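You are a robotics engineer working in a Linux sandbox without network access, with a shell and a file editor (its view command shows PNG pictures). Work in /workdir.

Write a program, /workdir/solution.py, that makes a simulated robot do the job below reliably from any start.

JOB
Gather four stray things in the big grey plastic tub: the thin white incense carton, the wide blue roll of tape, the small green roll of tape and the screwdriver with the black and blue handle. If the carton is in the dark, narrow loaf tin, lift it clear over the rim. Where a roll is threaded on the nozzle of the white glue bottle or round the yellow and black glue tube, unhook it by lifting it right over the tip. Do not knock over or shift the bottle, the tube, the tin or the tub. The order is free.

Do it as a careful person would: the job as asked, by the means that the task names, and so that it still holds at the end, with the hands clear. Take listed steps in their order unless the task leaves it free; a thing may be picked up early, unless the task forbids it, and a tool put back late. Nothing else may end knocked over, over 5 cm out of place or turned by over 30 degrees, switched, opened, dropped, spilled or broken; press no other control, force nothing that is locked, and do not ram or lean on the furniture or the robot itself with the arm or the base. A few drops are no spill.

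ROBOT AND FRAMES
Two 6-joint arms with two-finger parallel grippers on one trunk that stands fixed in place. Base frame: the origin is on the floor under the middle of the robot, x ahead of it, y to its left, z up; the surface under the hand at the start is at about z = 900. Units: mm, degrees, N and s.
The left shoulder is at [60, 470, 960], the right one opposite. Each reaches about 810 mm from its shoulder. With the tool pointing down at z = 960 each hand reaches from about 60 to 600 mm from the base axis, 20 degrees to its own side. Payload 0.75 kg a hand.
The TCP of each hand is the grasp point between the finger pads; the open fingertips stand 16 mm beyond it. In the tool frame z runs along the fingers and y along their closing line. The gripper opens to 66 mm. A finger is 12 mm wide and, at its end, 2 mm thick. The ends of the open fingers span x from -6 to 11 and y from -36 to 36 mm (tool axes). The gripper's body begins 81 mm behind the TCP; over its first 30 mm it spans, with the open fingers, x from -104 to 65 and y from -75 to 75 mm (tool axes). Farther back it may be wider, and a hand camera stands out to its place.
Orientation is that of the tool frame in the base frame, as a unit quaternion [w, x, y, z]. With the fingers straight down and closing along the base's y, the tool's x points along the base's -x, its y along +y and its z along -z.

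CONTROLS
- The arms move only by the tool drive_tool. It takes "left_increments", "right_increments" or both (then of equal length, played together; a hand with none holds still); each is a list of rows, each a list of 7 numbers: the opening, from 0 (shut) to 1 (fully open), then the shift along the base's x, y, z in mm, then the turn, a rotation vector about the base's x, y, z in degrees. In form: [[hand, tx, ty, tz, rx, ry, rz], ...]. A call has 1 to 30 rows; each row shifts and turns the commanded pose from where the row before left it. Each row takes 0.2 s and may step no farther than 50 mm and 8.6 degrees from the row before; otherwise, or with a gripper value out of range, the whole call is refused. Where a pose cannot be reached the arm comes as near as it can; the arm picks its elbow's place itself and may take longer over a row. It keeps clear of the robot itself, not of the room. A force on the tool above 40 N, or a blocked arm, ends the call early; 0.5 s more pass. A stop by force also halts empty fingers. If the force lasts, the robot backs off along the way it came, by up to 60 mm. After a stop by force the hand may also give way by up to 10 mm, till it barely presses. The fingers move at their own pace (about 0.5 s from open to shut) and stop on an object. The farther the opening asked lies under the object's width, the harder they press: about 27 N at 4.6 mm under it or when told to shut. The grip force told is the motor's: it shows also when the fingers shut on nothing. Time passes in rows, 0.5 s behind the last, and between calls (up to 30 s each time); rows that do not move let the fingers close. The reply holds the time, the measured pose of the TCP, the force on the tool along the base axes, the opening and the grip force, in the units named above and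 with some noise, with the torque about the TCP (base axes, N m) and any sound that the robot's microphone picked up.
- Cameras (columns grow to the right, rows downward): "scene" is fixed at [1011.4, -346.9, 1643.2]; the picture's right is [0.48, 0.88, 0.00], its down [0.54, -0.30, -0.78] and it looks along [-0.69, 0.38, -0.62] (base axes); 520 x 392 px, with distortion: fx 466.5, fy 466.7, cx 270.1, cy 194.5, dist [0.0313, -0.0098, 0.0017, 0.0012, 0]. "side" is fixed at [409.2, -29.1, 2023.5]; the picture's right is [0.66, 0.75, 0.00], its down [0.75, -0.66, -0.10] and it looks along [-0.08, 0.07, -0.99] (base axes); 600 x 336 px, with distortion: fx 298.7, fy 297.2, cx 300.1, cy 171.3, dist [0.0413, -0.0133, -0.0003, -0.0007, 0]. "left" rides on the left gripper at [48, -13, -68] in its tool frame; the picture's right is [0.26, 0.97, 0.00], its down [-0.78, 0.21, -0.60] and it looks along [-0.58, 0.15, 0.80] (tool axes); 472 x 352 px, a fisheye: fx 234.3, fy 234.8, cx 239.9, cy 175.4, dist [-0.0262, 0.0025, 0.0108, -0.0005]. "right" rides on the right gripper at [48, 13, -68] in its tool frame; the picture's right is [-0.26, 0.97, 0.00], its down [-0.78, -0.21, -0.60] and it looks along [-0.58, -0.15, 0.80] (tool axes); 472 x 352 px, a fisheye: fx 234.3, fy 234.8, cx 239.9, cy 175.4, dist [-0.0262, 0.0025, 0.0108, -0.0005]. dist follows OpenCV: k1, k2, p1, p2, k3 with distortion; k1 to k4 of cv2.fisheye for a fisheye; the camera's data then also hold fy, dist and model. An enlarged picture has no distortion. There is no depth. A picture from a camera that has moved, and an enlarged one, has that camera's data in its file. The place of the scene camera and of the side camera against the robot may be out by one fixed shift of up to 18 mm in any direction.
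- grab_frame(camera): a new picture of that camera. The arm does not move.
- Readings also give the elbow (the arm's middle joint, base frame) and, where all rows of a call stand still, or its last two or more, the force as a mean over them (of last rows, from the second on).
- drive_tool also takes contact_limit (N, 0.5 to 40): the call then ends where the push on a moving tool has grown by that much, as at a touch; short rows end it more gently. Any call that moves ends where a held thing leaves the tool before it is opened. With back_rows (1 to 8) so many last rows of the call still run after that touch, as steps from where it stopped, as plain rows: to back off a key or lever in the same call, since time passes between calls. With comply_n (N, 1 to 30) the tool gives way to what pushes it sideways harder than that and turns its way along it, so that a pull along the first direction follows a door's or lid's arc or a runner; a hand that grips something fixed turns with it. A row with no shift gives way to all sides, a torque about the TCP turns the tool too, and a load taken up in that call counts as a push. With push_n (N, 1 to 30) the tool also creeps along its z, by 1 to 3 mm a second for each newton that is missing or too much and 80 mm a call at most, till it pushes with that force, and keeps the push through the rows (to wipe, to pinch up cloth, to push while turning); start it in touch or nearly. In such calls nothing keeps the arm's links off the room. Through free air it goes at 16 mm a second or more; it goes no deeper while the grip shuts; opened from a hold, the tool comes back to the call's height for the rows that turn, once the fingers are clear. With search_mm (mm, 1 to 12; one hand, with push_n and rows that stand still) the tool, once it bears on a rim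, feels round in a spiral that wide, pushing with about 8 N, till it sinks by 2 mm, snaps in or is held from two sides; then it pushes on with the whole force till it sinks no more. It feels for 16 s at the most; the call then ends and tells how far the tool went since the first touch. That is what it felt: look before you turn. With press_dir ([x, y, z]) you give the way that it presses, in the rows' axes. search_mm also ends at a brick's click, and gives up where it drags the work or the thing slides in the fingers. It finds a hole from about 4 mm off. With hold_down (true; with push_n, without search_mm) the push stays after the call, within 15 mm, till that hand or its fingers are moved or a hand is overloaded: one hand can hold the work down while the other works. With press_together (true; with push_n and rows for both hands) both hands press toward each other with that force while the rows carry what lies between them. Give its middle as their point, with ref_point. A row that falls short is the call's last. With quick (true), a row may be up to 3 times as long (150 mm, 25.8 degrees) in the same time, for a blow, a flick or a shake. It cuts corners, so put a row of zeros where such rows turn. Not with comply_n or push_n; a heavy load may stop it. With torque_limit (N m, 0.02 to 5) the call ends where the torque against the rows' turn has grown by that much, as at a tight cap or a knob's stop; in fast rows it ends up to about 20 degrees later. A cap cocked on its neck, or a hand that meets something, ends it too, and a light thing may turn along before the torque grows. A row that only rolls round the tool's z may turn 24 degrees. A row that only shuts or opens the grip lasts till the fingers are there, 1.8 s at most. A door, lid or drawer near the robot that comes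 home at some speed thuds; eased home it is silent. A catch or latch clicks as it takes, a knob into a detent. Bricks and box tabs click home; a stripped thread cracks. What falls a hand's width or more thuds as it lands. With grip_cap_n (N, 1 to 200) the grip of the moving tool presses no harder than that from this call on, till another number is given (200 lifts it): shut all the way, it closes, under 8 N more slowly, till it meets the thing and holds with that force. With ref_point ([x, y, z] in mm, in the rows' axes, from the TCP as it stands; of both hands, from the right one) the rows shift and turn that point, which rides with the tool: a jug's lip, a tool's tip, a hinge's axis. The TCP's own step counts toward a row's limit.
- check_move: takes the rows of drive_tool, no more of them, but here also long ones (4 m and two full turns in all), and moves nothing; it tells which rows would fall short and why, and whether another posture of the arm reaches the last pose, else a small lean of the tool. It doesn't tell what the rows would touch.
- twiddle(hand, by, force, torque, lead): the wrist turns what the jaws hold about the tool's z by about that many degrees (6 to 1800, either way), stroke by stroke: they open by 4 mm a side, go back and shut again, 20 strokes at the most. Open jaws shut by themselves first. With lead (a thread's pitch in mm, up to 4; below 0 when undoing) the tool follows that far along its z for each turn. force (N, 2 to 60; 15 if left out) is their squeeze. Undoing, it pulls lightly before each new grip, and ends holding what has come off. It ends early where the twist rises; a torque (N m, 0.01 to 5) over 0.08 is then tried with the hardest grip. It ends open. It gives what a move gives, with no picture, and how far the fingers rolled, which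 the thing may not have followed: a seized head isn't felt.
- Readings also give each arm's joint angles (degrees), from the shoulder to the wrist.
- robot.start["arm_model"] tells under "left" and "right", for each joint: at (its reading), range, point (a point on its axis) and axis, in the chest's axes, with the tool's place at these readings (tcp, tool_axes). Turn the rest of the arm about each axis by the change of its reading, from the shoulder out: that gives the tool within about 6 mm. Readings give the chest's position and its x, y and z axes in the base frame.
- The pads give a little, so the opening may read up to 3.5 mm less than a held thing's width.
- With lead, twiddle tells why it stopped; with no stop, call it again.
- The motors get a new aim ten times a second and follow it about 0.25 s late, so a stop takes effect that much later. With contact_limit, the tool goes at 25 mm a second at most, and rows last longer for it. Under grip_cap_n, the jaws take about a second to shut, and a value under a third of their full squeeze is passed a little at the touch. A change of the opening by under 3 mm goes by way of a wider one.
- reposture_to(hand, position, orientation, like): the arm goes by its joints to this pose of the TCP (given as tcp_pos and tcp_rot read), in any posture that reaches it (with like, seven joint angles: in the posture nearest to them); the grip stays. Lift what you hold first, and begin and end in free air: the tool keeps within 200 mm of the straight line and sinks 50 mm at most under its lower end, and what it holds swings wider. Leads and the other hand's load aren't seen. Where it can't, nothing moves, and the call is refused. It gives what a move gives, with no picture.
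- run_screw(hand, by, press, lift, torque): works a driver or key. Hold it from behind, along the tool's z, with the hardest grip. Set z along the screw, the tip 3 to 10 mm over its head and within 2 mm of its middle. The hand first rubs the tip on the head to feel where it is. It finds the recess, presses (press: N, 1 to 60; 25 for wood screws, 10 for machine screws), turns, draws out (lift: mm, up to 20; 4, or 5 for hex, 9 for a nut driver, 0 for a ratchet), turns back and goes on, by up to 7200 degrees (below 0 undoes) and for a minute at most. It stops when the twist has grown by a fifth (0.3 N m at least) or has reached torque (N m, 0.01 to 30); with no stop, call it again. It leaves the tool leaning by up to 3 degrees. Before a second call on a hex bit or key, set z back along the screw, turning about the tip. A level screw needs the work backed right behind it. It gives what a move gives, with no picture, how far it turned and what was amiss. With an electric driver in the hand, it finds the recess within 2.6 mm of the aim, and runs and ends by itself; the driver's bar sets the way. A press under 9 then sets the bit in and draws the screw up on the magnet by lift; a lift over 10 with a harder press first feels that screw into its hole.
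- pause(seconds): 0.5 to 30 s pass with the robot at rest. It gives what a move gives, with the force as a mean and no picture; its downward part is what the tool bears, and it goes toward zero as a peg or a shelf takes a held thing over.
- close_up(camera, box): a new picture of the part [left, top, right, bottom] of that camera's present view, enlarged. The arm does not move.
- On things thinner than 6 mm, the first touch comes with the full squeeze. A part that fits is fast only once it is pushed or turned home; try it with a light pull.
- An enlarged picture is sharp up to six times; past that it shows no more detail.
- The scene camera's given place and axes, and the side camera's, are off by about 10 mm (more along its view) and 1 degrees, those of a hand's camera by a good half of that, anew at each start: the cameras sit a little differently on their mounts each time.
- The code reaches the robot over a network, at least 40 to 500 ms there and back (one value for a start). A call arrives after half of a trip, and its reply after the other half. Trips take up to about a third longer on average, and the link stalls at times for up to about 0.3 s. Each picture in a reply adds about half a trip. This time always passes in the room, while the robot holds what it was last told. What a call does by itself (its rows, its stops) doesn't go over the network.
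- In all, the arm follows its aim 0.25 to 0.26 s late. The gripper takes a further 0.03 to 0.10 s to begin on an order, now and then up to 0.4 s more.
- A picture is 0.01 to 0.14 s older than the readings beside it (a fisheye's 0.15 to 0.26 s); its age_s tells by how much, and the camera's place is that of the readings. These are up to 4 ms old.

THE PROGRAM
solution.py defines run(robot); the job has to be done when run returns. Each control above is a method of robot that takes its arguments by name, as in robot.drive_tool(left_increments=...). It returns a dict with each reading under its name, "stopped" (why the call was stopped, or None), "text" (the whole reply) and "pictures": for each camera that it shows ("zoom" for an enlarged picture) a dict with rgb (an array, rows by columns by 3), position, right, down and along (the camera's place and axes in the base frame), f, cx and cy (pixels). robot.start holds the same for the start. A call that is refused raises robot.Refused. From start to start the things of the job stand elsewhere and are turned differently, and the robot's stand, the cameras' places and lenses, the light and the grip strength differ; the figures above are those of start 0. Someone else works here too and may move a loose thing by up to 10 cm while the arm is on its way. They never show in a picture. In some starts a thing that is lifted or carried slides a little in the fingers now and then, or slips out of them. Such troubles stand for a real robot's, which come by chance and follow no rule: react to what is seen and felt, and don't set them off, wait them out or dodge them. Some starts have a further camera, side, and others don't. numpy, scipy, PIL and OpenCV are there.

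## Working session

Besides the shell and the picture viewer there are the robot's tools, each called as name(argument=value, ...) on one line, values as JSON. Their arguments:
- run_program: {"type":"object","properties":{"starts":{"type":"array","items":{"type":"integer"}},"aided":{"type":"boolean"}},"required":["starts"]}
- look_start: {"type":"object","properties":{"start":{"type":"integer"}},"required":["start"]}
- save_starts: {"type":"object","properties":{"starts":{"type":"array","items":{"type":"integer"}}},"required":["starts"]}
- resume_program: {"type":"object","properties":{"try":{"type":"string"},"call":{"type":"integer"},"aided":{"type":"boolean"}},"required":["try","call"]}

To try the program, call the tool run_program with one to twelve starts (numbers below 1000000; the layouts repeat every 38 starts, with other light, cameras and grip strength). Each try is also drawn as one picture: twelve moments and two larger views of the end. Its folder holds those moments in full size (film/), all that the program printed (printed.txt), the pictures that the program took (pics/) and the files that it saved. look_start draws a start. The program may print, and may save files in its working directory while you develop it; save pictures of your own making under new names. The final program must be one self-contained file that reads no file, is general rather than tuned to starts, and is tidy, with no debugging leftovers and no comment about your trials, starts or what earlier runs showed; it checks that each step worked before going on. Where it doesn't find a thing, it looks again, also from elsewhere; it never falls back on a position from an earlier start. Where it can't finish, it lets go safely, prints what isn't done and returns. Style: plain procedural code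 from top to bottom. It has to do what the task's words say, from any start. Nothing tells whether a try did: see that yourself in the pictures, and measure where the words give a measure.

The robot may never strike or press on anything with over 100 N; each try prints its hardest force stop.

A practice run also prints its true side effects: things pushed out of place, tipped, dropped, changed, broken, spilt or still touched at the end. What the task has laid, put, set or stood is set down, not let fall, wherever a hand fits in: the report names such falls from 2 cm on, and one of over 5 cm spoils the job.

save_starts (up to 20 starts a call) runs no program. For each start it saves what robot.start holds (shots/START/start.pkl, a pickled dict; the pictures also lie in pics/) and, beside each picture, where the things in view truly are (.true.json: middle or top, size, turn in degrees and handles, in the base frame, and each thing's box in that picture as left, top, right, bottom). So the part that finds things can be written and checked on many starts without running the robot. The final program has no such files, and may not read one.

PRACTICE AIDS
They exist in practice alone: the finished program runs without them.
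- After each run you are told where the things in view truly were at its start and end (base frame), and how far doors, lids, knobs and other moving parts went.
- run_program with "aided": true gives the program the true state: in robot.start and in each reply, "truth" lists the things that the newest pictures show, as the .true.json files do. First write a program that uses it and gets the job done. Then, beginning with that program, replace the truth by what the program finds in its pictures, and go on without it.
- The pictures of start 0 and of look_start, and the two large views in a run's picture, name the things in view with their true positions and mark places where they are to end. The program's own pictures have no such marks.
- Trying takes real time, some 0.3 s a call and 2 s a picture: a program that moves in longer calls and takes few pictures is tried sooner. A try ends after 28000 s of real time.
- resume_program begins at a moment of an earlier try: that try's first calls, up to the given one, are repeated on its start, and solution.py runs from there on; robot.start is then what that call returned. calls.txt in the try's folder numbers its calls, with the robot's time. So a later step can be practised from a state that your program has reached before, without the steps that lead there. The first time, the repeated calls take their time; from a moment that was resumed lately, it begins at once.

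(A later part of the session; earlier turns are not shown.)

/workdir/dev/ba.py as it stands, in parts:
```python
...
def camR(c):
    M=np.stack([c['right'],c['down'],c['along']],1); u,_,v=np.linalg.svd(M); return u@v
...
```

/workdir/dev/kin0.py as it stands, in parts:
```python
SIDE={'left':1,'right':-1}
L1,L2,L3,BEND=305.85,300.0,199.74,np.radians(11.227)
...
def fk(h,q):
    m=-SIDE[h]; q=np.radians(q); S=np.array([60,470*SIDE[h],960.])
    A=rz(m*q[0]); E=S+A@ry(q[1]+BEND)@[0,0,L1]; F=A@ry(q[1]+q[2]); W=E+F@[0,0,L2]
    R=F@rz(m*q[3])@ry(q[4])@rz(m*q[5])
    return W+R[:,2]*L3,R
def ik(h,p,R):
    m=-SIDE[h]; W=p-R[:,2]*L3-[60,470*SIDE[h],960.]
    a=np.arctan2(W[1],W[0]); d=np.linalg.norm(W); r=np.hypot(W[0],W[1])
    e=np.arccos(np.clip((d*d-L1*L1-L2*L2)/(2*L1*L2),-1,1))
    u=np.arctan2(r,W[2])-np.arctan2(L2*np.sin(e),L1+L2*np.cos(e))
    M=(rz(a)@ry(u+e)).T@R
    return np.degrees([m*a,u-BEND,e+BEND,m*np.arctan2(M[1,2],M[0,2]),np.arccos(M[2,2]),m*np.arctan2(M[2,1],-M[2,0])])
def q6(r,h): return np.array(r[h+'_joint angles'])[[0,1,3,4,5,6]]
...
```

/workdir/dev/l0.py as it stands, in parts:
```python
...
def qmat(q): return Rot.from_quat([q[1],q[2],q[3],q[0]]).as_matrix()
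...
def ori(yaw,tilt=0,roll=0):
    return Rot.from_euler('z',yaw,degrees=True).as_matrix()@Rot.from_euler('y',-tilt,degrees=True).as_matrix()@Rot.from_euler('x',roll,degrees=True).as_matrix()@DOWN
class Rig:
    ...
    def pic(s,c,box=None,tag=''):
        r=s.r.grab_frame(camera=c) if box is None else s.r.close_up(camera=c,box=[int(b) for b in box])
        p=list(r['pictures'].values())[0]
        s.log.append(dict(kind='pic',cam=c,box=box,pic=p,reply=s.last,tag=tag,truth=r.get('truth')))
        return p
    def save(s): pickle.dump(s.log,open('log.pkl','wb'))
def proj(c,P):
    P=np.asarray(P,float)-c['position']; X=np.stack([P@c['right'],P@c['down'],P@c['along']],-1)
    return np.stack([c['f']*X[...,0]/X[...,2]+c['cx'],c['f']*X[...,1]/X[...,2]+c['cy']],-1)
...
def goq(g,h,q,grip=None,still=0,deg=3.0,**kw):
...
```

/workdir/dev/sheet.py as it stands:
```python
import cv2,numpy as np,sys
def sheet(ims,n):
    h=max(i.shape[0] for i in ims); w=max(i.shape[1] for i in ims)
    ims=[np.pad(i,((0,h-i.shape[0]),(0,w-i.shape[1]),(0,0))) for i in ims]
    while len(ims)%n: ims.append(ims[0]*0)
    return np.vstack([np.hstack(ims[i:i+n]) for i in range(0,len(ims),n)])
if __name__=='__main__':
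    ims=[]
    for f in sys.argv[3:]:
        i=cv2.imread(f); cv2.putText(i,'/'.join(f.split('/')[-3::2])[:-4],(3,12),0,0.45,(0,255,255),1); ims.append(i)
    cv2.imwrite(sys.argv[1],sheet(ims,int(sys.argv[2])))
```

```bash
cd /workdir/dev; cat > ba2.py <<'EOF'
from ba import *
from scipy.optimize import least_squares
d=sys.argv[1]; L=pickle.load(open(d+'/log.pkl','rb'))
E=[e for e in L if e['kind']=='pic' and e['cam'] in SIDE and e['box'] is None]
R,C,n,X=pickle.load(open(d+'/ba.pkl','rb'))
for h in SIDE:
    I=[i for i,e in enumerate(E) if e['cam']==h and (e['tag']=='r' or i==0) and n[i]>60]
    Q=np.array([q6(E[i]['reply'],h) for i in I]); C0=np.array([E[i]['pic']['position'] for i in I]); R0=np.array([camR(E[i]['pic']) for i in I])
    T=[(np.array(E[i]['reply'][h+'_tcp_pos']),qmat(E[i]['reply'][h+'_tcp_rot'])) for i in I]
    cm=np.mean([t[1].T@(c-t[0]) for t,c in zip(T,C0)],0); Rm=Rot.from_matrix([t[1].T@r for t,r in zip(T,R0)]).mean().as_matrix()
    Qf=np.array([ik(h,*t) for t in T])
    def sim(x):
        G=Rot.from_rotvec(x[:3],degrees=True).as_matrix(); return (C[I]-C[I].mean(0))@G.T*(1+x[6]/100)+C[I].mean(0)+x[3:6], G@R[I]
    def res(x,mode):
        Cs,Rs=sim(x); out=[]
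        for k in range(len(I)):
            q=Qf[k].copy()
            if mode>=2: q+=x[13:19]
            if mode>=3:
                a=np.radians(q); tp=np.sin(a[1]+a[2]+a[4]); te=np.sin(a[1]+a[2]); ts=np.sin(a[1]+BEND)
                q[1]+=x[19]*ts+x[20]*te+x[21]*tp; q[2]+=x[22]*te+x[23]*tp; q[4]+=x[24]*tp
            p,Rt=fk(h,q); c=p+Rt@(cm+(x[7:10] if mode else 0)); r=Rt@Rot.from_rotvec(x[10:13]*(mode>0),degrees=True).as_matrix()@Rm
            out.append(np.r_[Cs[k]-c,Rot.from_matrix(Rs[k]@r.T).as_rotvec(degrees=True)*5])
        return np.r_[np.ravel(out),x[7:10]/6,x[10:13]/.6,x[13:]/2]
    for mode in range(4):
        s=least_squares(res,np.zeros(25),args=(mode,),loss='soft_l1',f_scale=2); r=s.fun[:6*len(I)].reshape(-1,6)/[1,1,1,5,5,5]
        print(h,mode,'rms',r.std(0),'sim',s.x[:7],'mount',s.x[7:13],'offs',s.x[13:19],'sag',s.x[19:])
    if len(sys.argv)>2:
        for k in range(len(I)): print(Q[k],r[k,:3],T[k][1].T@r[k,3:])
EOF
python3 ba2.py ../runs/005_start0 1; python3 ba2.py ../runs/005_start9
```

```text
left 0 rms [4.57 6.52 2.64 0.58 0.74 0.35] sim [ 1.61  2.69  0.   -0.37  1.98 -1.47 11.35] mount [0. 0. 0. 0. 0. 0.] offs [0. 0. 0. 0. 0. 0.] sag [0. 0. 0. 0. 0. 0.]
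left 1 rms [0.62 1.19 1.47 0.14 0.27 0.2 ] sim [ 1.51  3.2   1.97 -5.7  -0.58  2.42 13.29] mount [ 3.98 -8.07 -4.47 -0.73  0.76 -1.99] offs [0. 0. 0. 0. 0. 0.] sag [0. 0. 0. 0. 0. 0.]
left 2 rms [0.47 0.34 0.58 0.06 0.06 0.08] sim [ 2.57  2.81  2.63 -5.45  2.77  2.89 12.92] mount [ 4.48 -6.28 -4.17 -0.63  0.74 -0.12] offs [-0.01 -0.17 -0.03 -1.47  0.37  1.96] sag [0. 0. 0. 0. 0. 0.]
left 3 rms [0.47 0.33 0.56 0.06 0.06 0.08] sim [ 2.57  2.8   2.64 -5.21  2.67  1.29 13.  ] mount [ 4.55 -6.29 -2.62 -0.63  0.74 -0.12] offs [-0.01 -0.28 -0.08 -1.47  0.39  1.97] sag [ 0.02  0.21 -0.4  -0.01  0.48 -0.19]
[ 57.3  -2.5  68.5  -0.2  93.8 -27.2] [ 0.37 -0.51  0.6 ] [-0.03  0.06 -0.04]
[ 40.2   6.3  63.3   0.2  78.6 -26. ] [-0.29 -0.06 -0.74] [ 0.05 -0.02  0.08]
[ 37.2   8.7  54.1  -0.6 102.5  81.8] [-1.52  0.66  0.45] [ 0.11 -0.07  0.11]
[ 49.2 -22.7  89.7  -0.7  90.6  45.8] [0.31 0.   0.27] [ 0.03 -0.01 -0.13]
[ 33.2  -6.8  64.8   0.4 107.3 -28.2] [-0.47 -0.2  -1.34] [-0.17 -0.07  0.01]
[ 20.9  22.1  39.1   0.6 119.5 -63.9] [ 0.41  0.09 -0.05] [ 0.04 -0.03  0.01]
[39.4 -0.4 62.1 -0.7 96.9 76.3] [ 0.49  0.07 -0.05] [-0.03  0.   -0.07]
[39.9  7.9 69.6  0.1 64.1 -3.8] [-0.28 -0.59  0.52] [-0.11  0.11 -0.07]
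[30.9  6.3 71.5 -0.1 70.8 14.7] [-0.12  0.38  0.04] [-0.02  0.    0.11]
[38.3  0.2 73.8 -0.2 75.  12.2] [-0.39 -0.16 -0.04] [-0.05 -0.08 -0.04]
[ 25.3   9.6  52.2   0.7 114.2 -62.3] [-0.36 -0.16  0.2 ] [ 0.04  0.06 -0.02]
[ 29.5 -19.7  90.2  -0.8  81.4  87.1] [-0.12  0.49  0.68] [-0.    0.06  0.03]
[ 47.1  -3.2  73.7   0.7 108.4 -54.3] [ 0.72  0.02 -0.46] [ 0.09 -0.01 -0.02]
[ 36.6  -2.3  68.9   0.6  85.6 -34.6] [-0.17 -0.01 -0.5 ] [ 0.07 -0.01 -0.04]
[ 32.2  -0.7  44.9   0.7 110.  -73.3] [0.2  0.08 0.08] [ 0.06 -0.03 -0.01]
[ 17.1   1.9  63.    0.6  96.8 -73.5] [ 0.1  -0.52 -0.34] [0.03 0.01 0.16]
[ 23.   -8.1  62.    1.   93.1 -55.3] [0.51 0.15 0.12] [0.06 0.04 0.06]
[ 17.  -10.1  80.5   0.3 103.7 -26.7] [ 0.36  0.21 -0.17] [ 0.07 -0.1   0.05]
[ 26.6 -34.3  95.7   0.8  97.  -79.2] [-0.79  0.09 -0.15] [ 0.04  0.09 -0.07]
[ 50.5 -19.8  90.7   0.5  83.3 -57.4] [ 0.8   0.5  -0.95] [-0.09  0.    0.08]
[ 23.6 -19.7  90.2  -0.6  94.1  66.3] [-0.21  0.35  0.65] [-0.05  0.04 -0.02]
[ 16.7  -1.1  56.4  -0.5 103.2  84.2] [-0.62  0.22  0.63] [ 0.02 -0.08 -0.02]
[24.4 -4.5 81.3 -0.3 68.  31.5] [ 0.23  0.2  -0.42] [ 0.02 -0.04  0.09]
[ 18.2 -17.1  84.9   0.4  88.1 -12.4] [ 0.39  0.34 -1.11] [ 0.06 -0.09  0.03]
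[ 10.6  15.   40.9   0.  112.5  -2.8] [ 0.05 -0.11 -0.17] [ 0.01 -0.01 -0.02]
[ 21.5  10.3  53.2   0.8 117.1 -84.3] [ 0.29 -0.09 -0.36] [ 0.02  0.08 -0.04]
[ 8.7 -2.  81.6  0.  70.7 29.2] [ 0.29 -0.49  0.26] [-0.17 -0.06 -0.04]
[ 13.5 -11.5  88.1  -0.6  65.6  83.4] [0.27 0.3  0.57] [-0.03  0.04  0.01]
[ 11.5 -12.1  68.   -0.4  88.3  57.2] [ 0.64 -0.24  0.92] [-0.05  0.03 -0.11]
[  9.6 -10.2  86.6  -0.3  73.9  49.4] [-0.53  0.05  0.34] [-0.   -0.02  0.01]
[ 31.1   9.5  51.7  -0.4 117.7  54.9] [-0.43  0.24  0.54] [0.04 0.04 0.08]
[ 26.1 -11.9  81.7   0.4  99.4 -28.9] [ 0.35 -0.3  -0.89] [-0.04  0.02 -0.05]
[ 45.4  -9.1  82.5  -0.6 109.4  85.9] [-0.28 -0.82  0.58] [-0.1   0.04  0.06]
[ 30.6  14.6  42.5   0.6 117.5 -73. ] [-0.03 -0.24  0.06] [0.01 0.07 0.  ]
[ 20.2   6.2  61.5  -0.3 112.2  47.7] [-0.21 -0.38  0.62] [ 0.01 -0.03  0.02]
[ 18.8   5.7  65.2   0.7  73.9 -64.9] [-0.21  0.36 -0.73] [-0.02  0.02 -0.23]
right 0 rms [3.43 4.37 2.84 0.39 0.31 0.15] sim [ 3.66  2.74 -2.49  2.59 -1.14 -0.19 21.95] mount [0. 0. 0. 0. 0. 0.] offs [0. 0. 0. 0. 0. 0.] sag [0. 0. 0. 0. 0. 0.]
right 1 rms [0.64 1.32 2.11 0.14 0.23 0.17] sim [ 3.3   2.96 -1.41  8.99 -1.08 -5.06 21.14] mount [-5.58 -4.18  6.9  -0.22  0.5  -1.22] offs [0. 0. 0. 0. 0. 0.] sag [0. 0. 0. 0. 0. 0.]
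right 2 rms [0.35 0.43 0.6  0.04 0.1  0.04] sim [ 2.44  2.76 -2.02  5.43 -5.67 -2.74 20.49] mount [-6.16 -3.24  7.67 -0.4   0.4  -0.07] offs [-0.   -0.72  0.09 -1.26  0.98 -1.01] sag [0. 0. 0. 0. 0. 0.]
right 3 rms [0.35 0.43 0.58 0.04 0.1  0.04] sim [ 2.42  2.75 -2.01  5.63 -5.59 -3.53 20.56] mount [-6.12 -3.22  7.96 -0.39  0.4  -0.08] offs [-0.   -0.98  0.56 -1.27  0.92 -1.02] sag [ 0.02  0.32 -0.14 -0.42  0.13 -0.18]
[48.2  6.  78.2 -5.8 75.6 18.3] [-0.03 -0.38 -0.38] [ 0.16 -0.16  0.04]
[ 23.  -11.8  69.3   1.5 115.4 -14.6] [ 0.01  0.58 -0.15] [-0.    0.01 -0.01]
[  8.3  -8.8  53.6   1.3 109.6  25.9] [ 0.   -0.52 -1.33] [-0.12 -0.15  0.02]
[ 10.8 -11.5  81.1   1.6  73.9  -1.2] [ 0.33 -0.6  -0.13] [-0.05 -0.05 -0.02]
[ 7.8  3.  75.1 -0.6 68.2 86.7] [ 0.23 -0.11  0.1 ] [ 0.04 -0.1   0.06]
[ 11.8 -17.2  94.7   1.4  72.  -79.1] [ 0.25 -0.    0.28] [-0.01  0.03  0.  ]
[ 19.2  -9.9  76.1   1.1 113.9 -39.2] [ 0.03 -0.06  0.04] [-0.02 -0.01  0.06]
[ 20.8 -18.   80.5   2.   81.3 -25.1] [0.01 0.12 0.43] [-0.07  0.1  -0.01]
[  9.6  -8.5  83.7   1.5  71.9 -80.3] [ 0.62 -0.17 -0.45] [ 0.   -0.03 -0.01]
[  9.4  -7.7  70.9  -0.2 112.9  67.4] [-0.21 -0.02 -0.02] [-0.01  0.04 -0.05]
[ 9.4 -5.3 77.6  0.5 89.7 43.6] [ 0.09 -0.14  0.38] [ 0.03 -0.03 -0.  ]
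[ 17.6 -21.9  88.3   0.8  78.1  46.6] [ 0.07  0.27 -0.65] [-0.04 -0.14  0.01]
[ 14.6 -16.5  64.6   0.1 114.8  55.8] [-0.12  0.61 -0.95] [-0.05 -0.15  0.02]
[ 17.2 -18.2  93.7   0.5  78.5  51.6] [0.01 0.13 0.45] [ 0.06 -0.04  0.06]
[ 38.    5.4  62.9   0.7  99.9 -90.4] [-0.18  0.27 -0.76] [ 0.1  -0.   -0.04]
[26.4 19.1 49.6  1.1 85.  11.5] [ 0.26 -0.26  0.14] [0.03 0.03 0.03]
[43.5  6.9 63.4  0.8 82.8 25. ] [-0.36 -0.32 -0.28] [-0.06  0.1   0.04]
[ 34.8   5.4  48.1   0.5 106.6  41.4] [ 0.33 -0.59 -0.08] [-0.01  0.   -0.  ]
[ 37.6   9.4  43.3   0.7 116.3  24.5] [-0.27  0.77  0.4 ] [ 0.03  0.02 -0.03]
[ 31.4  15.7  41.6   0.8 100.   16.1] [ 0.06 -0.1   0.05] [-0.02  0.07  0.02]
[ 50.2  22.9  24.1   0.7 110.5  19.5] [-0.66  0.76  1.2 ] [-0.05  0.14  0.09]
[ 39.9  12.8  52.7   1.2 120.2 -12. ] [-0.24  0.88  1.04] [-0.1   0.15  0.02]
[27.  12.6 50.4  1.3 90.3 -3.9] [ 0.12 -0.73  0.06] [-0.    0.17 -0.04]
[ 13.5  13.9  48.2   1.  117.6 -68.1] [-0.19 -0.12 -1.22] [ 0.3  -0.07 -0.02]
[ 15.2 -13.   74.9   1.1 106.6  18.6] [ 0.28  0.08 -0.43] [-0.02 -0.01  0.01]
[ 26.5 -13.1  84.1   1.7  75.2 -43.6] [-0.34  0.26  0.11] [ 0.05 -0.03 -0.01]
[ 41.6 -23.   77.8   0.7 101.5  33. ] [ 0.31 -0.11 -0.94] [-0.03 -0.05 -0.  ]
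[ 30.    3.2  61.1   0.4 113.9  43.9] [ 0.09 -0.03  0.68] [-0.02  0.05 -0.02]
[37.2 15.5 51.5  0.3 88.  44.6] [ 0.01 -0.38  0.31] [-0.04  0.09  0.04]
[ 20.2   9.8  56.4   1.2 106.  -22.7] [ 0.23  0.01 -0.46] [0.04 0.01 0.02]
[ 28.6 -26.2  93.7   1.8  74.6 -14.5] [-0.37  0.16  0.6 ] [ 0.05  0.08 -0.02]
[ 17.1 -26.4  94.3   0.9  91.7  16.3] [-0.2  -0.05 -0.06] [ 0.02 -0.03 -0.11]
[ 43.1 -10.9  76.8   1.2 102.7 -59.5] [ 1.11 -0.83  0.92] [-0.09 -0.03 -0.02]
[ 28.2 -18.4  74.5   1.7  93.8 -66.8] [-0.08 -0.48  0.61] [-0.02 -0.05 -0.07]
[ 38.6 -13.1  80.    0.9  84.4  15.6] [-0.53  0.24 -0.04] [-0.01  0.   -0.01]
[ 40.6  -0.9  72.8   1.1 109.2 -61.3] [-0.88  0.07  0.31] [-0.03  0.04 -0.01]
[ 13.  -10.   74.7   1.3 102.8 -37.5] [ 0.24  0.86 -0.  ] [-0.04  0.04 -0.05]
left 0 rms [3.48 4.38 4.65 0.74 0.64 0.66] sim [ 2.93 -5.46  0.37 -0.03  8.66  0.85  3.42] mount [0. 0. 0. 0. 0. 0.] offs [0. 0. 0. 0. 0. 0.] sag [0. 0. 0. 0. 0. 0.]
left 1 rms [1.48 2.55 4.42 0.61 0.6  0.58] sim [ 2.75 -5.68  0.42  3.86  5.74 -5.53  3.08] mount [-4.84 -0.91  7.81 -0.09 -0.57 -0.03] offs [0. 0. 0. 0. 0. 0.] sag [0. 0. 0. 0. 0. 0.]
left 2 rms [0.52 0.48 0.62 0.06 0.07 0.06] sim [ 0.28 -3.25 -1.13  1.19 -3.16 -8.02  3.94] mount [-4.63 -1.    7.66 -0.44 -0.74  0.02] offs [-0.    0.83 -0.33  4.19  0.79 -0.02] sag [0. 0. 0. 0. 0. 0.]
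left 3 rms [0.51 0.47 0.62 0.06 0.05 0.06] sim [ 0.28 -3.26 -1.12  1.23 -3.07 -7.22  3.93] mount [-4.65 -0.99  6.42 -0.45 -0.73  0.02] offs [ 0.    0.61  0.16  4.18  0.73 -0.02] sag [-0.04  0.21  0.19 -0.39 -0.28 -0.09]
right 0 rms [2.55 3.65 2.74 0.46 0.53 0.42] sim [-2.37 -4.77 -0.77  3.1  -7.57 -0.81  2.85] mount [0. 0. 0. 0. 0. 0.] offs [0. 0. 0. 0. 0. 0.] sag [0. 0. 0. 0. 0. 0.]
right 1 rms [1.28 1.96 2.52 0.51 0.41 0.4 ] sim [-2.16 -5.05  0.01  2.56 -4.55 -4.82  3.48] mount [ 0.96  3.95  4.07 -0.47 -0.47 -0.79] offs [0. 0. 0. 0. 0. 0.] sag [0. 0. 0. 0. 0. 0.]
right 2 rms [0.39 0.48 0.83 0.08 0.12 0.09] sim [-0.43 -3.61  0.8  -0.52  0.38 -5.89  3.44] mount [ 0.22  4.34  3.7  -0.1  -0.61 -0.09] offs [-0.07  0.05  0.38  2.89  0.26 -0.6 ] sag [0. 0. 0. 0. 0. 0.]
right 3 rms [0.39 0.47 0.76 0.08 0.12 0.09] sim [-0.46 -3.63  0.8  -0.84  0.17 -5.59  3.31] mount [ 0.2   4.31  3.7  -0.11 -0.62 -0.09] offs [-0.06  0.36  0.7   2.85  0.28 -0.6 ] sag [ 0.01 -0.41  0.   -0.3  -0.13  0.11]
```

```bash
cd /workdir; cat dev/l0.py - > solution.py <<'EOF'
OFF={'right':np.array([0,-0.72,0.09,-1.26,0.98,-1.01]),'left':np.array([0,-0.17,-0.03,-1.47,0.37,1.96])}
def run(robot):
    g=Rig(robot); h='right'
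    sc=robot.start['pictures']['scene']; sd=robot.start['pictures']['side']
    def zoom(n,P,mm,tag):
        c=robot.start['pictures'][n]; u=proj(c,P); ww=mm*c['f']/np.linalg.norm(P-c['position']); H,W=c['rgb'].shape[:2]
        g.pic(n,[max(0,u[0]-ww*W/H),max(0,u[1]-ww),min(W,u[0]+ww*W/H),min(H,u[1]+ww)],tag)
    # absolute sync test
    p=np.array([330,-330,1200.]); R=ori(25,30)
    qq=Rot.from_matrix(R).as_quat()
    t=time.time(); r=robot.reposture_to(hand=h,position=p.tolist(),orientation=[qq[3],*qq[:3]]); print(r['text'],time.time()-t)
    g.p[h]=p; g.R[h]=R; g.last=r; print(q6(r,h)-ik(h,p,R))
    q=ik(h,p,R)
    for d in (3,-3,-3,3,3,-3): q=q+d; goq(g,h,q,still=1)
    P=np.array([560,-440,1170.])
    v=sd['position']-(P-[50,0,0]); v/=np.linalg.norm(v); z=np.array([1,0,0.]); z-=v*(v@z); z/=np.linalg.norm(z)
    for name,R in (('yz',np.stack([-v,np.cross(z,-v),z],1)),('xz',np.stack([np.cross(v,z),v,z],1))):
        q=ik(h,P,R); print(name,q)
        goq(g,h,q-OFF[h],still=2)
        goq(g,h,q-OFF[h]-0.7*(q6(g.last,h)+OFF[h]-q),still=2)
        for grip in ((1,0.3,0) if name=='yz' else (1,)):
            goq(g,h,ik(h,g.p[h],g.R[h]),grip=grip,still=4)
            zoom('side',P+R@[0,0,-35],75,name); zoom('side',P+R@[0,0,-100],150,name)
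    goq(g,h,ik(h,np.array([250,-470,1200.]),ori(0,10)),grip=1)
    for P,mm in (([454,-334,1000],100),([335,-345,975],95),([572,353,914],90),([365,140,935],130),([380,-100,945],200)):
        zoom('side',np.array(P,float),mm,'obj'); zoom('scene',np.array(P,float),mm,'obj')
    g.save()
EOF
```

```text
(no output)
```

run_program(starts=[0])

```text
start 0: the program ran to its end; ended at 71 s after 40 calls; force stops 0; side effects: none; picture: runs/006_start0/film.png
truly, at the start (base frame, mm): incense box middle [349.0, 139.0, 911.0], turned -87.0 degrees; scrap tub middle [380.0, -100.0, 945.0], turned -90.0 degrees; insulating tape middle [454.0, -334.0, 1030.0], turned -115.0 degrees; masking tape middle [340.0, -357.0, 912.0], turned -90.0 degrees; bit screwdriver middle [572.0, 353.0, 914.0], turned 108.0 degrees; contact glue tube middle [330.0, -340.0, 975.0], turned -90.0 degrees; glue bottle middle [454.0, -334.0, 987.0], turned -115.0 degrees; loaf tin middle [365.0, 140.0, 935.0], turned 3.0 degrees; 13 amp fuse middle [527.0, -212.0, 903.0], turned -10.0 degrees; small heating element middle [655.0, 515.0, 934.0], turned 80.0 degrees
truly, at the end (base frame, mm): incense box middle [349.0, 139.0, 911.0], turned -87.0 degrees; scrap tub middle [380.0, -100.0, 945.0], turned -90.0 degrees; insulating tape middle [454.0, -334.0, 1030.0], turned -115.0 degrees; masking tape middle [340.0, -357.0, 912.0], turned -90.0 degrees; bit screwdriver middle [572.0, 353.0, 914.0], turned 108.0 degrees; contact glue tube middle [330.0, -340.0, 975.0], turned -90.0 degrees; glue bottle middle [454.0, -334.0, 987.0], turned -115.0 degrees; loaf tin middle [365.0, 140.0, 935.0], turned 3.0 degrees; small heating element middle [655.0, 515.0,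 934.0], turned 80.0 degrees
4, 469.8, 1190.5]
left_tcp_rot: [-0.003, 0.0, 1.0, 0.001]
left_force: [1.3, 1.4, 0.2]
left_moment: [-0.08, -0.03, -0.1]
left_gripper_width: 66.0
left_grip_force: 0.0
left_joint angles: [0.1, -16.9, 0.0, 82.1, -0.1, 115.3, 0.0]
left_elbow: [30.0, 470.1, 1264.0]
right_tcp_pos: [333.2, -325.9, 1193.3]
right_tcp_rot: [0.237, -0.21, 0.947, 0.054]
right_force: [8.2, 6.1, 11.6]
right_moment: [-0.16, 0.4, -0.01]
right_gripper_width: 66.0
right_grip_force: 0.1
right_joint angles: [28.9, -23.3, 0.0, 91.7, -1.7, 83.6, 3.7]
right_elbow: [4.0, -500.9, 1259.1]
chest position: [0.2, 0.1, 960.0]
chest axes: [[1.0, 0.0, 0.0], [0.0, 1.0, 0.0], [0.0, 0.0, 1.0]] 1.2422544956207275
[ 0.32  1.61 -0.5   0.11  0.84  0.37]
t=2.9 r [ 31.58 -21.91  95.2    1.19  85.76   6.33] [-0.38 -0.29  0.1   0.01 -0.26 -0.43] [1.5, -1.4, 5.1]  
t=4.1 r [ 28.58 -24.91  92.2   -1.81  82.76   3.33] [0.22 1.31 1.   0.11 0.34 0.37] [2.0, 1.4, -5.7]  
t=5.3 r [ 25.58 -27.91  89.2   -4.81  79.76   0.33] [0.22 1.21 1.   0.21 0.04 0.07] [1.2, 3.3, -4.7]  
t=6.6 r [ 28.58 -24.91  92.2   -1.81  82.76   3.33] [ 0.02  0.01 -0.2  -0.29  0.14  0.07] [1.2, -0.9, 4.5]  
t=7.8 r [ 31.58 -21.91  95.2    1.19  85.76   6.33] [ 0.22 -0.19  0.3  -0.29 -0.46 -0.03] [1.1, -1.4, 4.0]  
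t=9.0 r [ 28.58 -24.91  92.2   -1.81  82.76   3.33] [ 0.62  1.41  0.8  -0.19  0.44  0.57] [0.5, 1.6, -6.3]  
yz [   3.95   -6.62  118.93 -177.2    27.81  151.57]
t=23.1 r [   3.95   -5.9   118.84 -175.94   26.83  152.58] [ 0.35 -0.1   0.16  1.54 -0.03 -1.48] [0.6, 1.1, 3.8]  
t=24.4 r [   3.71   -5.83  118.74 -177.02   26.86  153.61] [ 0.59 -0.07  0.36  2.62 -0.26 -2.51] [-5.4, 0.0, 0.0]  
t=26.0 r [   3.71   -5.83  118.74 -177.02   26.86  153.61] [ 0.59 -0.07  0.36  2.62 -0.26 -2.51] [-6.1, -0.2, 0.2]  
t=28.2 r [   3.71   -5.83  118.74 -177.02   26.86  153.61] [ 0.59 -0.07  0.36  2.62 -0.26 -2.51] [-2.4, 0.1, 4.8]  
t=30.4 r [   3.71   -5.83  118.74 -177.02   26.86  153.61] [ 0.59  0.03  0.36  2.62 -0.26 -2.51] [-3.7, -0.9, 2.6]  
xz [   3.95   -6.62  118.93 -177.2    27.81 -118.43]
t=52.2 r [   3.95   -5.9   118.84 -175.94   26.83 -117.42] [ 0.15  0.4   0.26  1.24 -0.83 -1.08] [1.0, -0.7, -1.4]  
t=53.4 r [   3.85   -6.18  118.67 -176.81   27.42 -116.67] [ 0.25  0.68  0.33  0.91 -1.12 -0.93] [-2.1, -0.3, -0.2]  
t=55.4 r [   3.85   -6.18  118.67 -176.81   27.42 -116.67] [ 0.25  0.68  0.33  2.01 -1.02 -1.63] [-2.4, -1.5, -0.9]  
t=68.9 r [  0.   -31.27  91.41   0.   109.86   0.  ] [-0.1   1.27  0.29 -0.5   0.14 -0.7 ] [2.6, 1.1, -8.5]
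```

```bash
cd /workdir/dev; python3 - <<'EOF'
from l0 import *
from sheet import sheet
L=pickle.load(open('../runs/006_start0/log.pkl','rb'))
E=[e for e in L if e['kind']=='pic']
OFF=np.array([0,-0.72,0.09,-1.26,0.98,-1.01])
ims=[]
for e in E[:8]:
    c=e['pic']; p,R=fk('right',q6(e['reply'],'right')+OFF)
    s=3 if E.index(e)%2==0 else 2.2
    zs=np.arange(-140,40,1/3) if s==3 else np.arange(-300,60,1/1.5); ys=np.arange(-90,90,1/3) if s==3 else np.arange(-180,180,1/1.5)
    Z,Y=np.meshgrid(zs,ys); ax=1 if e['tag']=='yz' else 0
    P=p+Z[...,None]*R[:,2]+Y[...,None]*R[:,ax]; u=proj(c,P).astype(np.float32)
    im=cv2.remap(c['rgb'][...,::-1].copy(),u[...,0],u[...,1],cv2.INTER_CUBIC); im=(255*(im/255)**0.7).astype(np.uint8)
    st=20 if s==3 else 40
    for z in range(-300,61,st):
        i=int((z-zs[0])/(zs[1]-zs[0])); cv2.line(im,(i,0),(i,8),(0,255,255)); cv2.putText(im,str(z),(i-10,20),0,.35,(0,255,255))
        for y in range(-160,161,st):
            j=int((y-ys[0])/(ys[1]-ys[0])); cv2.circle(im,(i,j),1,(0,255,255),-1); cv2.putText(im,str(y),(0,j+4),0,.35,(0,255,255))
    ims.append(im); print(R.T@(c['position']-p),e['reply']['right_gripper_width'])
cv2.imwrite('../view/a.png',sheet(ims[::2]+ims[1::2],4))
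cv2.imwrite('../view/b.png',sheet([e['pic']['rgb'][...,::-1] for e in E[8:]],4))
EOF
```

```text
[-959.78   -3.37  -59.65] 66.0
[-959.78   -3.37  -59.65] 66.0Traceback (most recent call last):
  File "<stdin>", line 9, in <module>
ValueError: The truth value of an array with more than one element is ambiguous. Use a.any() or a.all()
```

View /workdir/view/a.png

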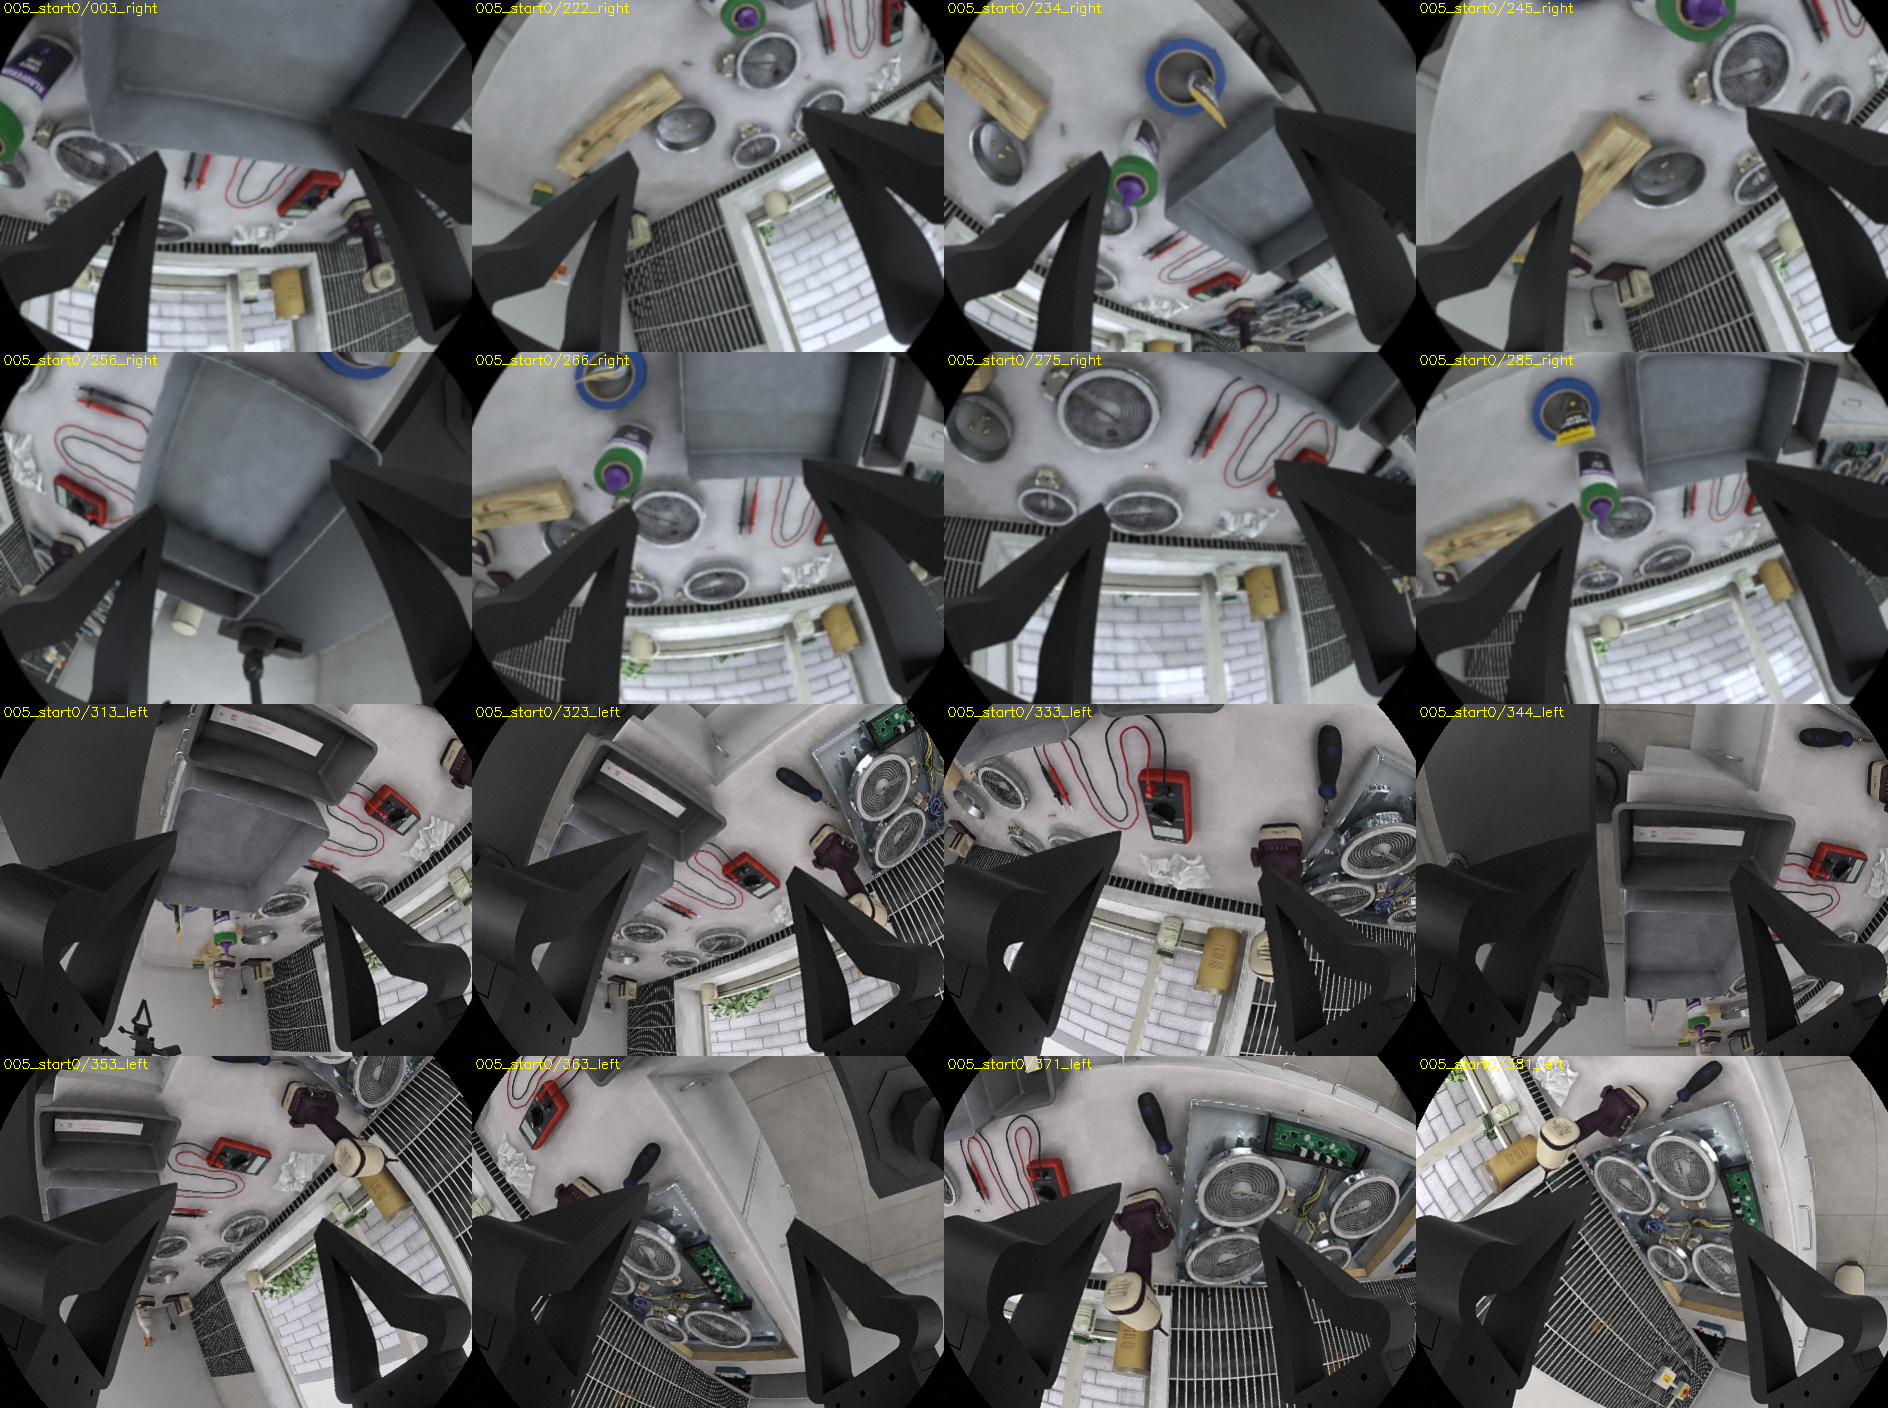

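```bash
cd /workdir/dev; python3 - <<'EOF'
from l0 import *
from sheet import sheet
L=pickle.load(open('../runs/006_start0/log.pkl','rb'))
E=[e for e in L if e['kind']=='pic']
OFF=np.array([0,-0.72,0.09,-1.26,0.98,-1.01])
ims=[]
for k,e in enumerate(E[:8]):
    c=e['pic']; p,R=fk('right',q6(e['reply'],'right')+OFF)
    s=3 if k%2==0 else 2.2
    zs=np.arange(-140,40,1/3) if s==3 else np.arange(-300,60,1/1.5); ys=np.arange(-90,90,1/3) if s==3 else np.arange(-150,150,1/1.5)
    Z,Y=np.meshgrid(zs,ys); ax=1 if e['tag']=='yz' else 0
    P=p+Z[...,None]*R[:,2]+Y[...,None]*R[:,ax]; u=proj(c,P).astype(np.float32)
    im=cv2.remap(c['rgb'][...,::-1].copy(),u[...,0],u[...,1],cv2.INTER_CUBIC); im=(255*(im/255)**0.7).astype(np.uint8)
    st=20 if s==3 else 40
    for z in range(-280,61,st):
        i=int((z-zs[0])/(zs[1]-zs[0])); cv2.line(im,(i,0),(i,8),(0,255,255)); cv2.putText(im,str(z),(i-10,20),0,.35,(0,255,255))
        for y in range(-160,161,st):
            j=int((y-ys[0])/(ys[1]-ys[0])); cv2.circle(im,(i,j),1,(0,255,255),-1); cv2.putText(im,str(y),(0,j+4),0,.35,(0,255,255))
    ims.append(im); print(R.T@(c['position']-p),e['reply']['right_gripper_width'])
cv2.imwrite('../view/a.png',sheet([ims[i] for i in (0,2,6,1,4,7)],3))
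cv2.imwrite('../view/b.png',sheet([e['pic']['rgb'][...,::-1] for e in E[8:]],4))
EOF
```

```text
[-959.78   -3.37  -59.65] 66.0
[-959.78   -3.37  -59.65] 66.0
[-959.78   -3.37  -59.65] 20.0
[-959.78   -3.37  -59.65] 20.0
[-960.49   -3.78  -61.44] 0.0
[-960.49   -3.78  -61.44] 0.0
[ -0.05 962.83 -68.44] 66.0
[ -0.05 962.83 -68.44] 66.0
```

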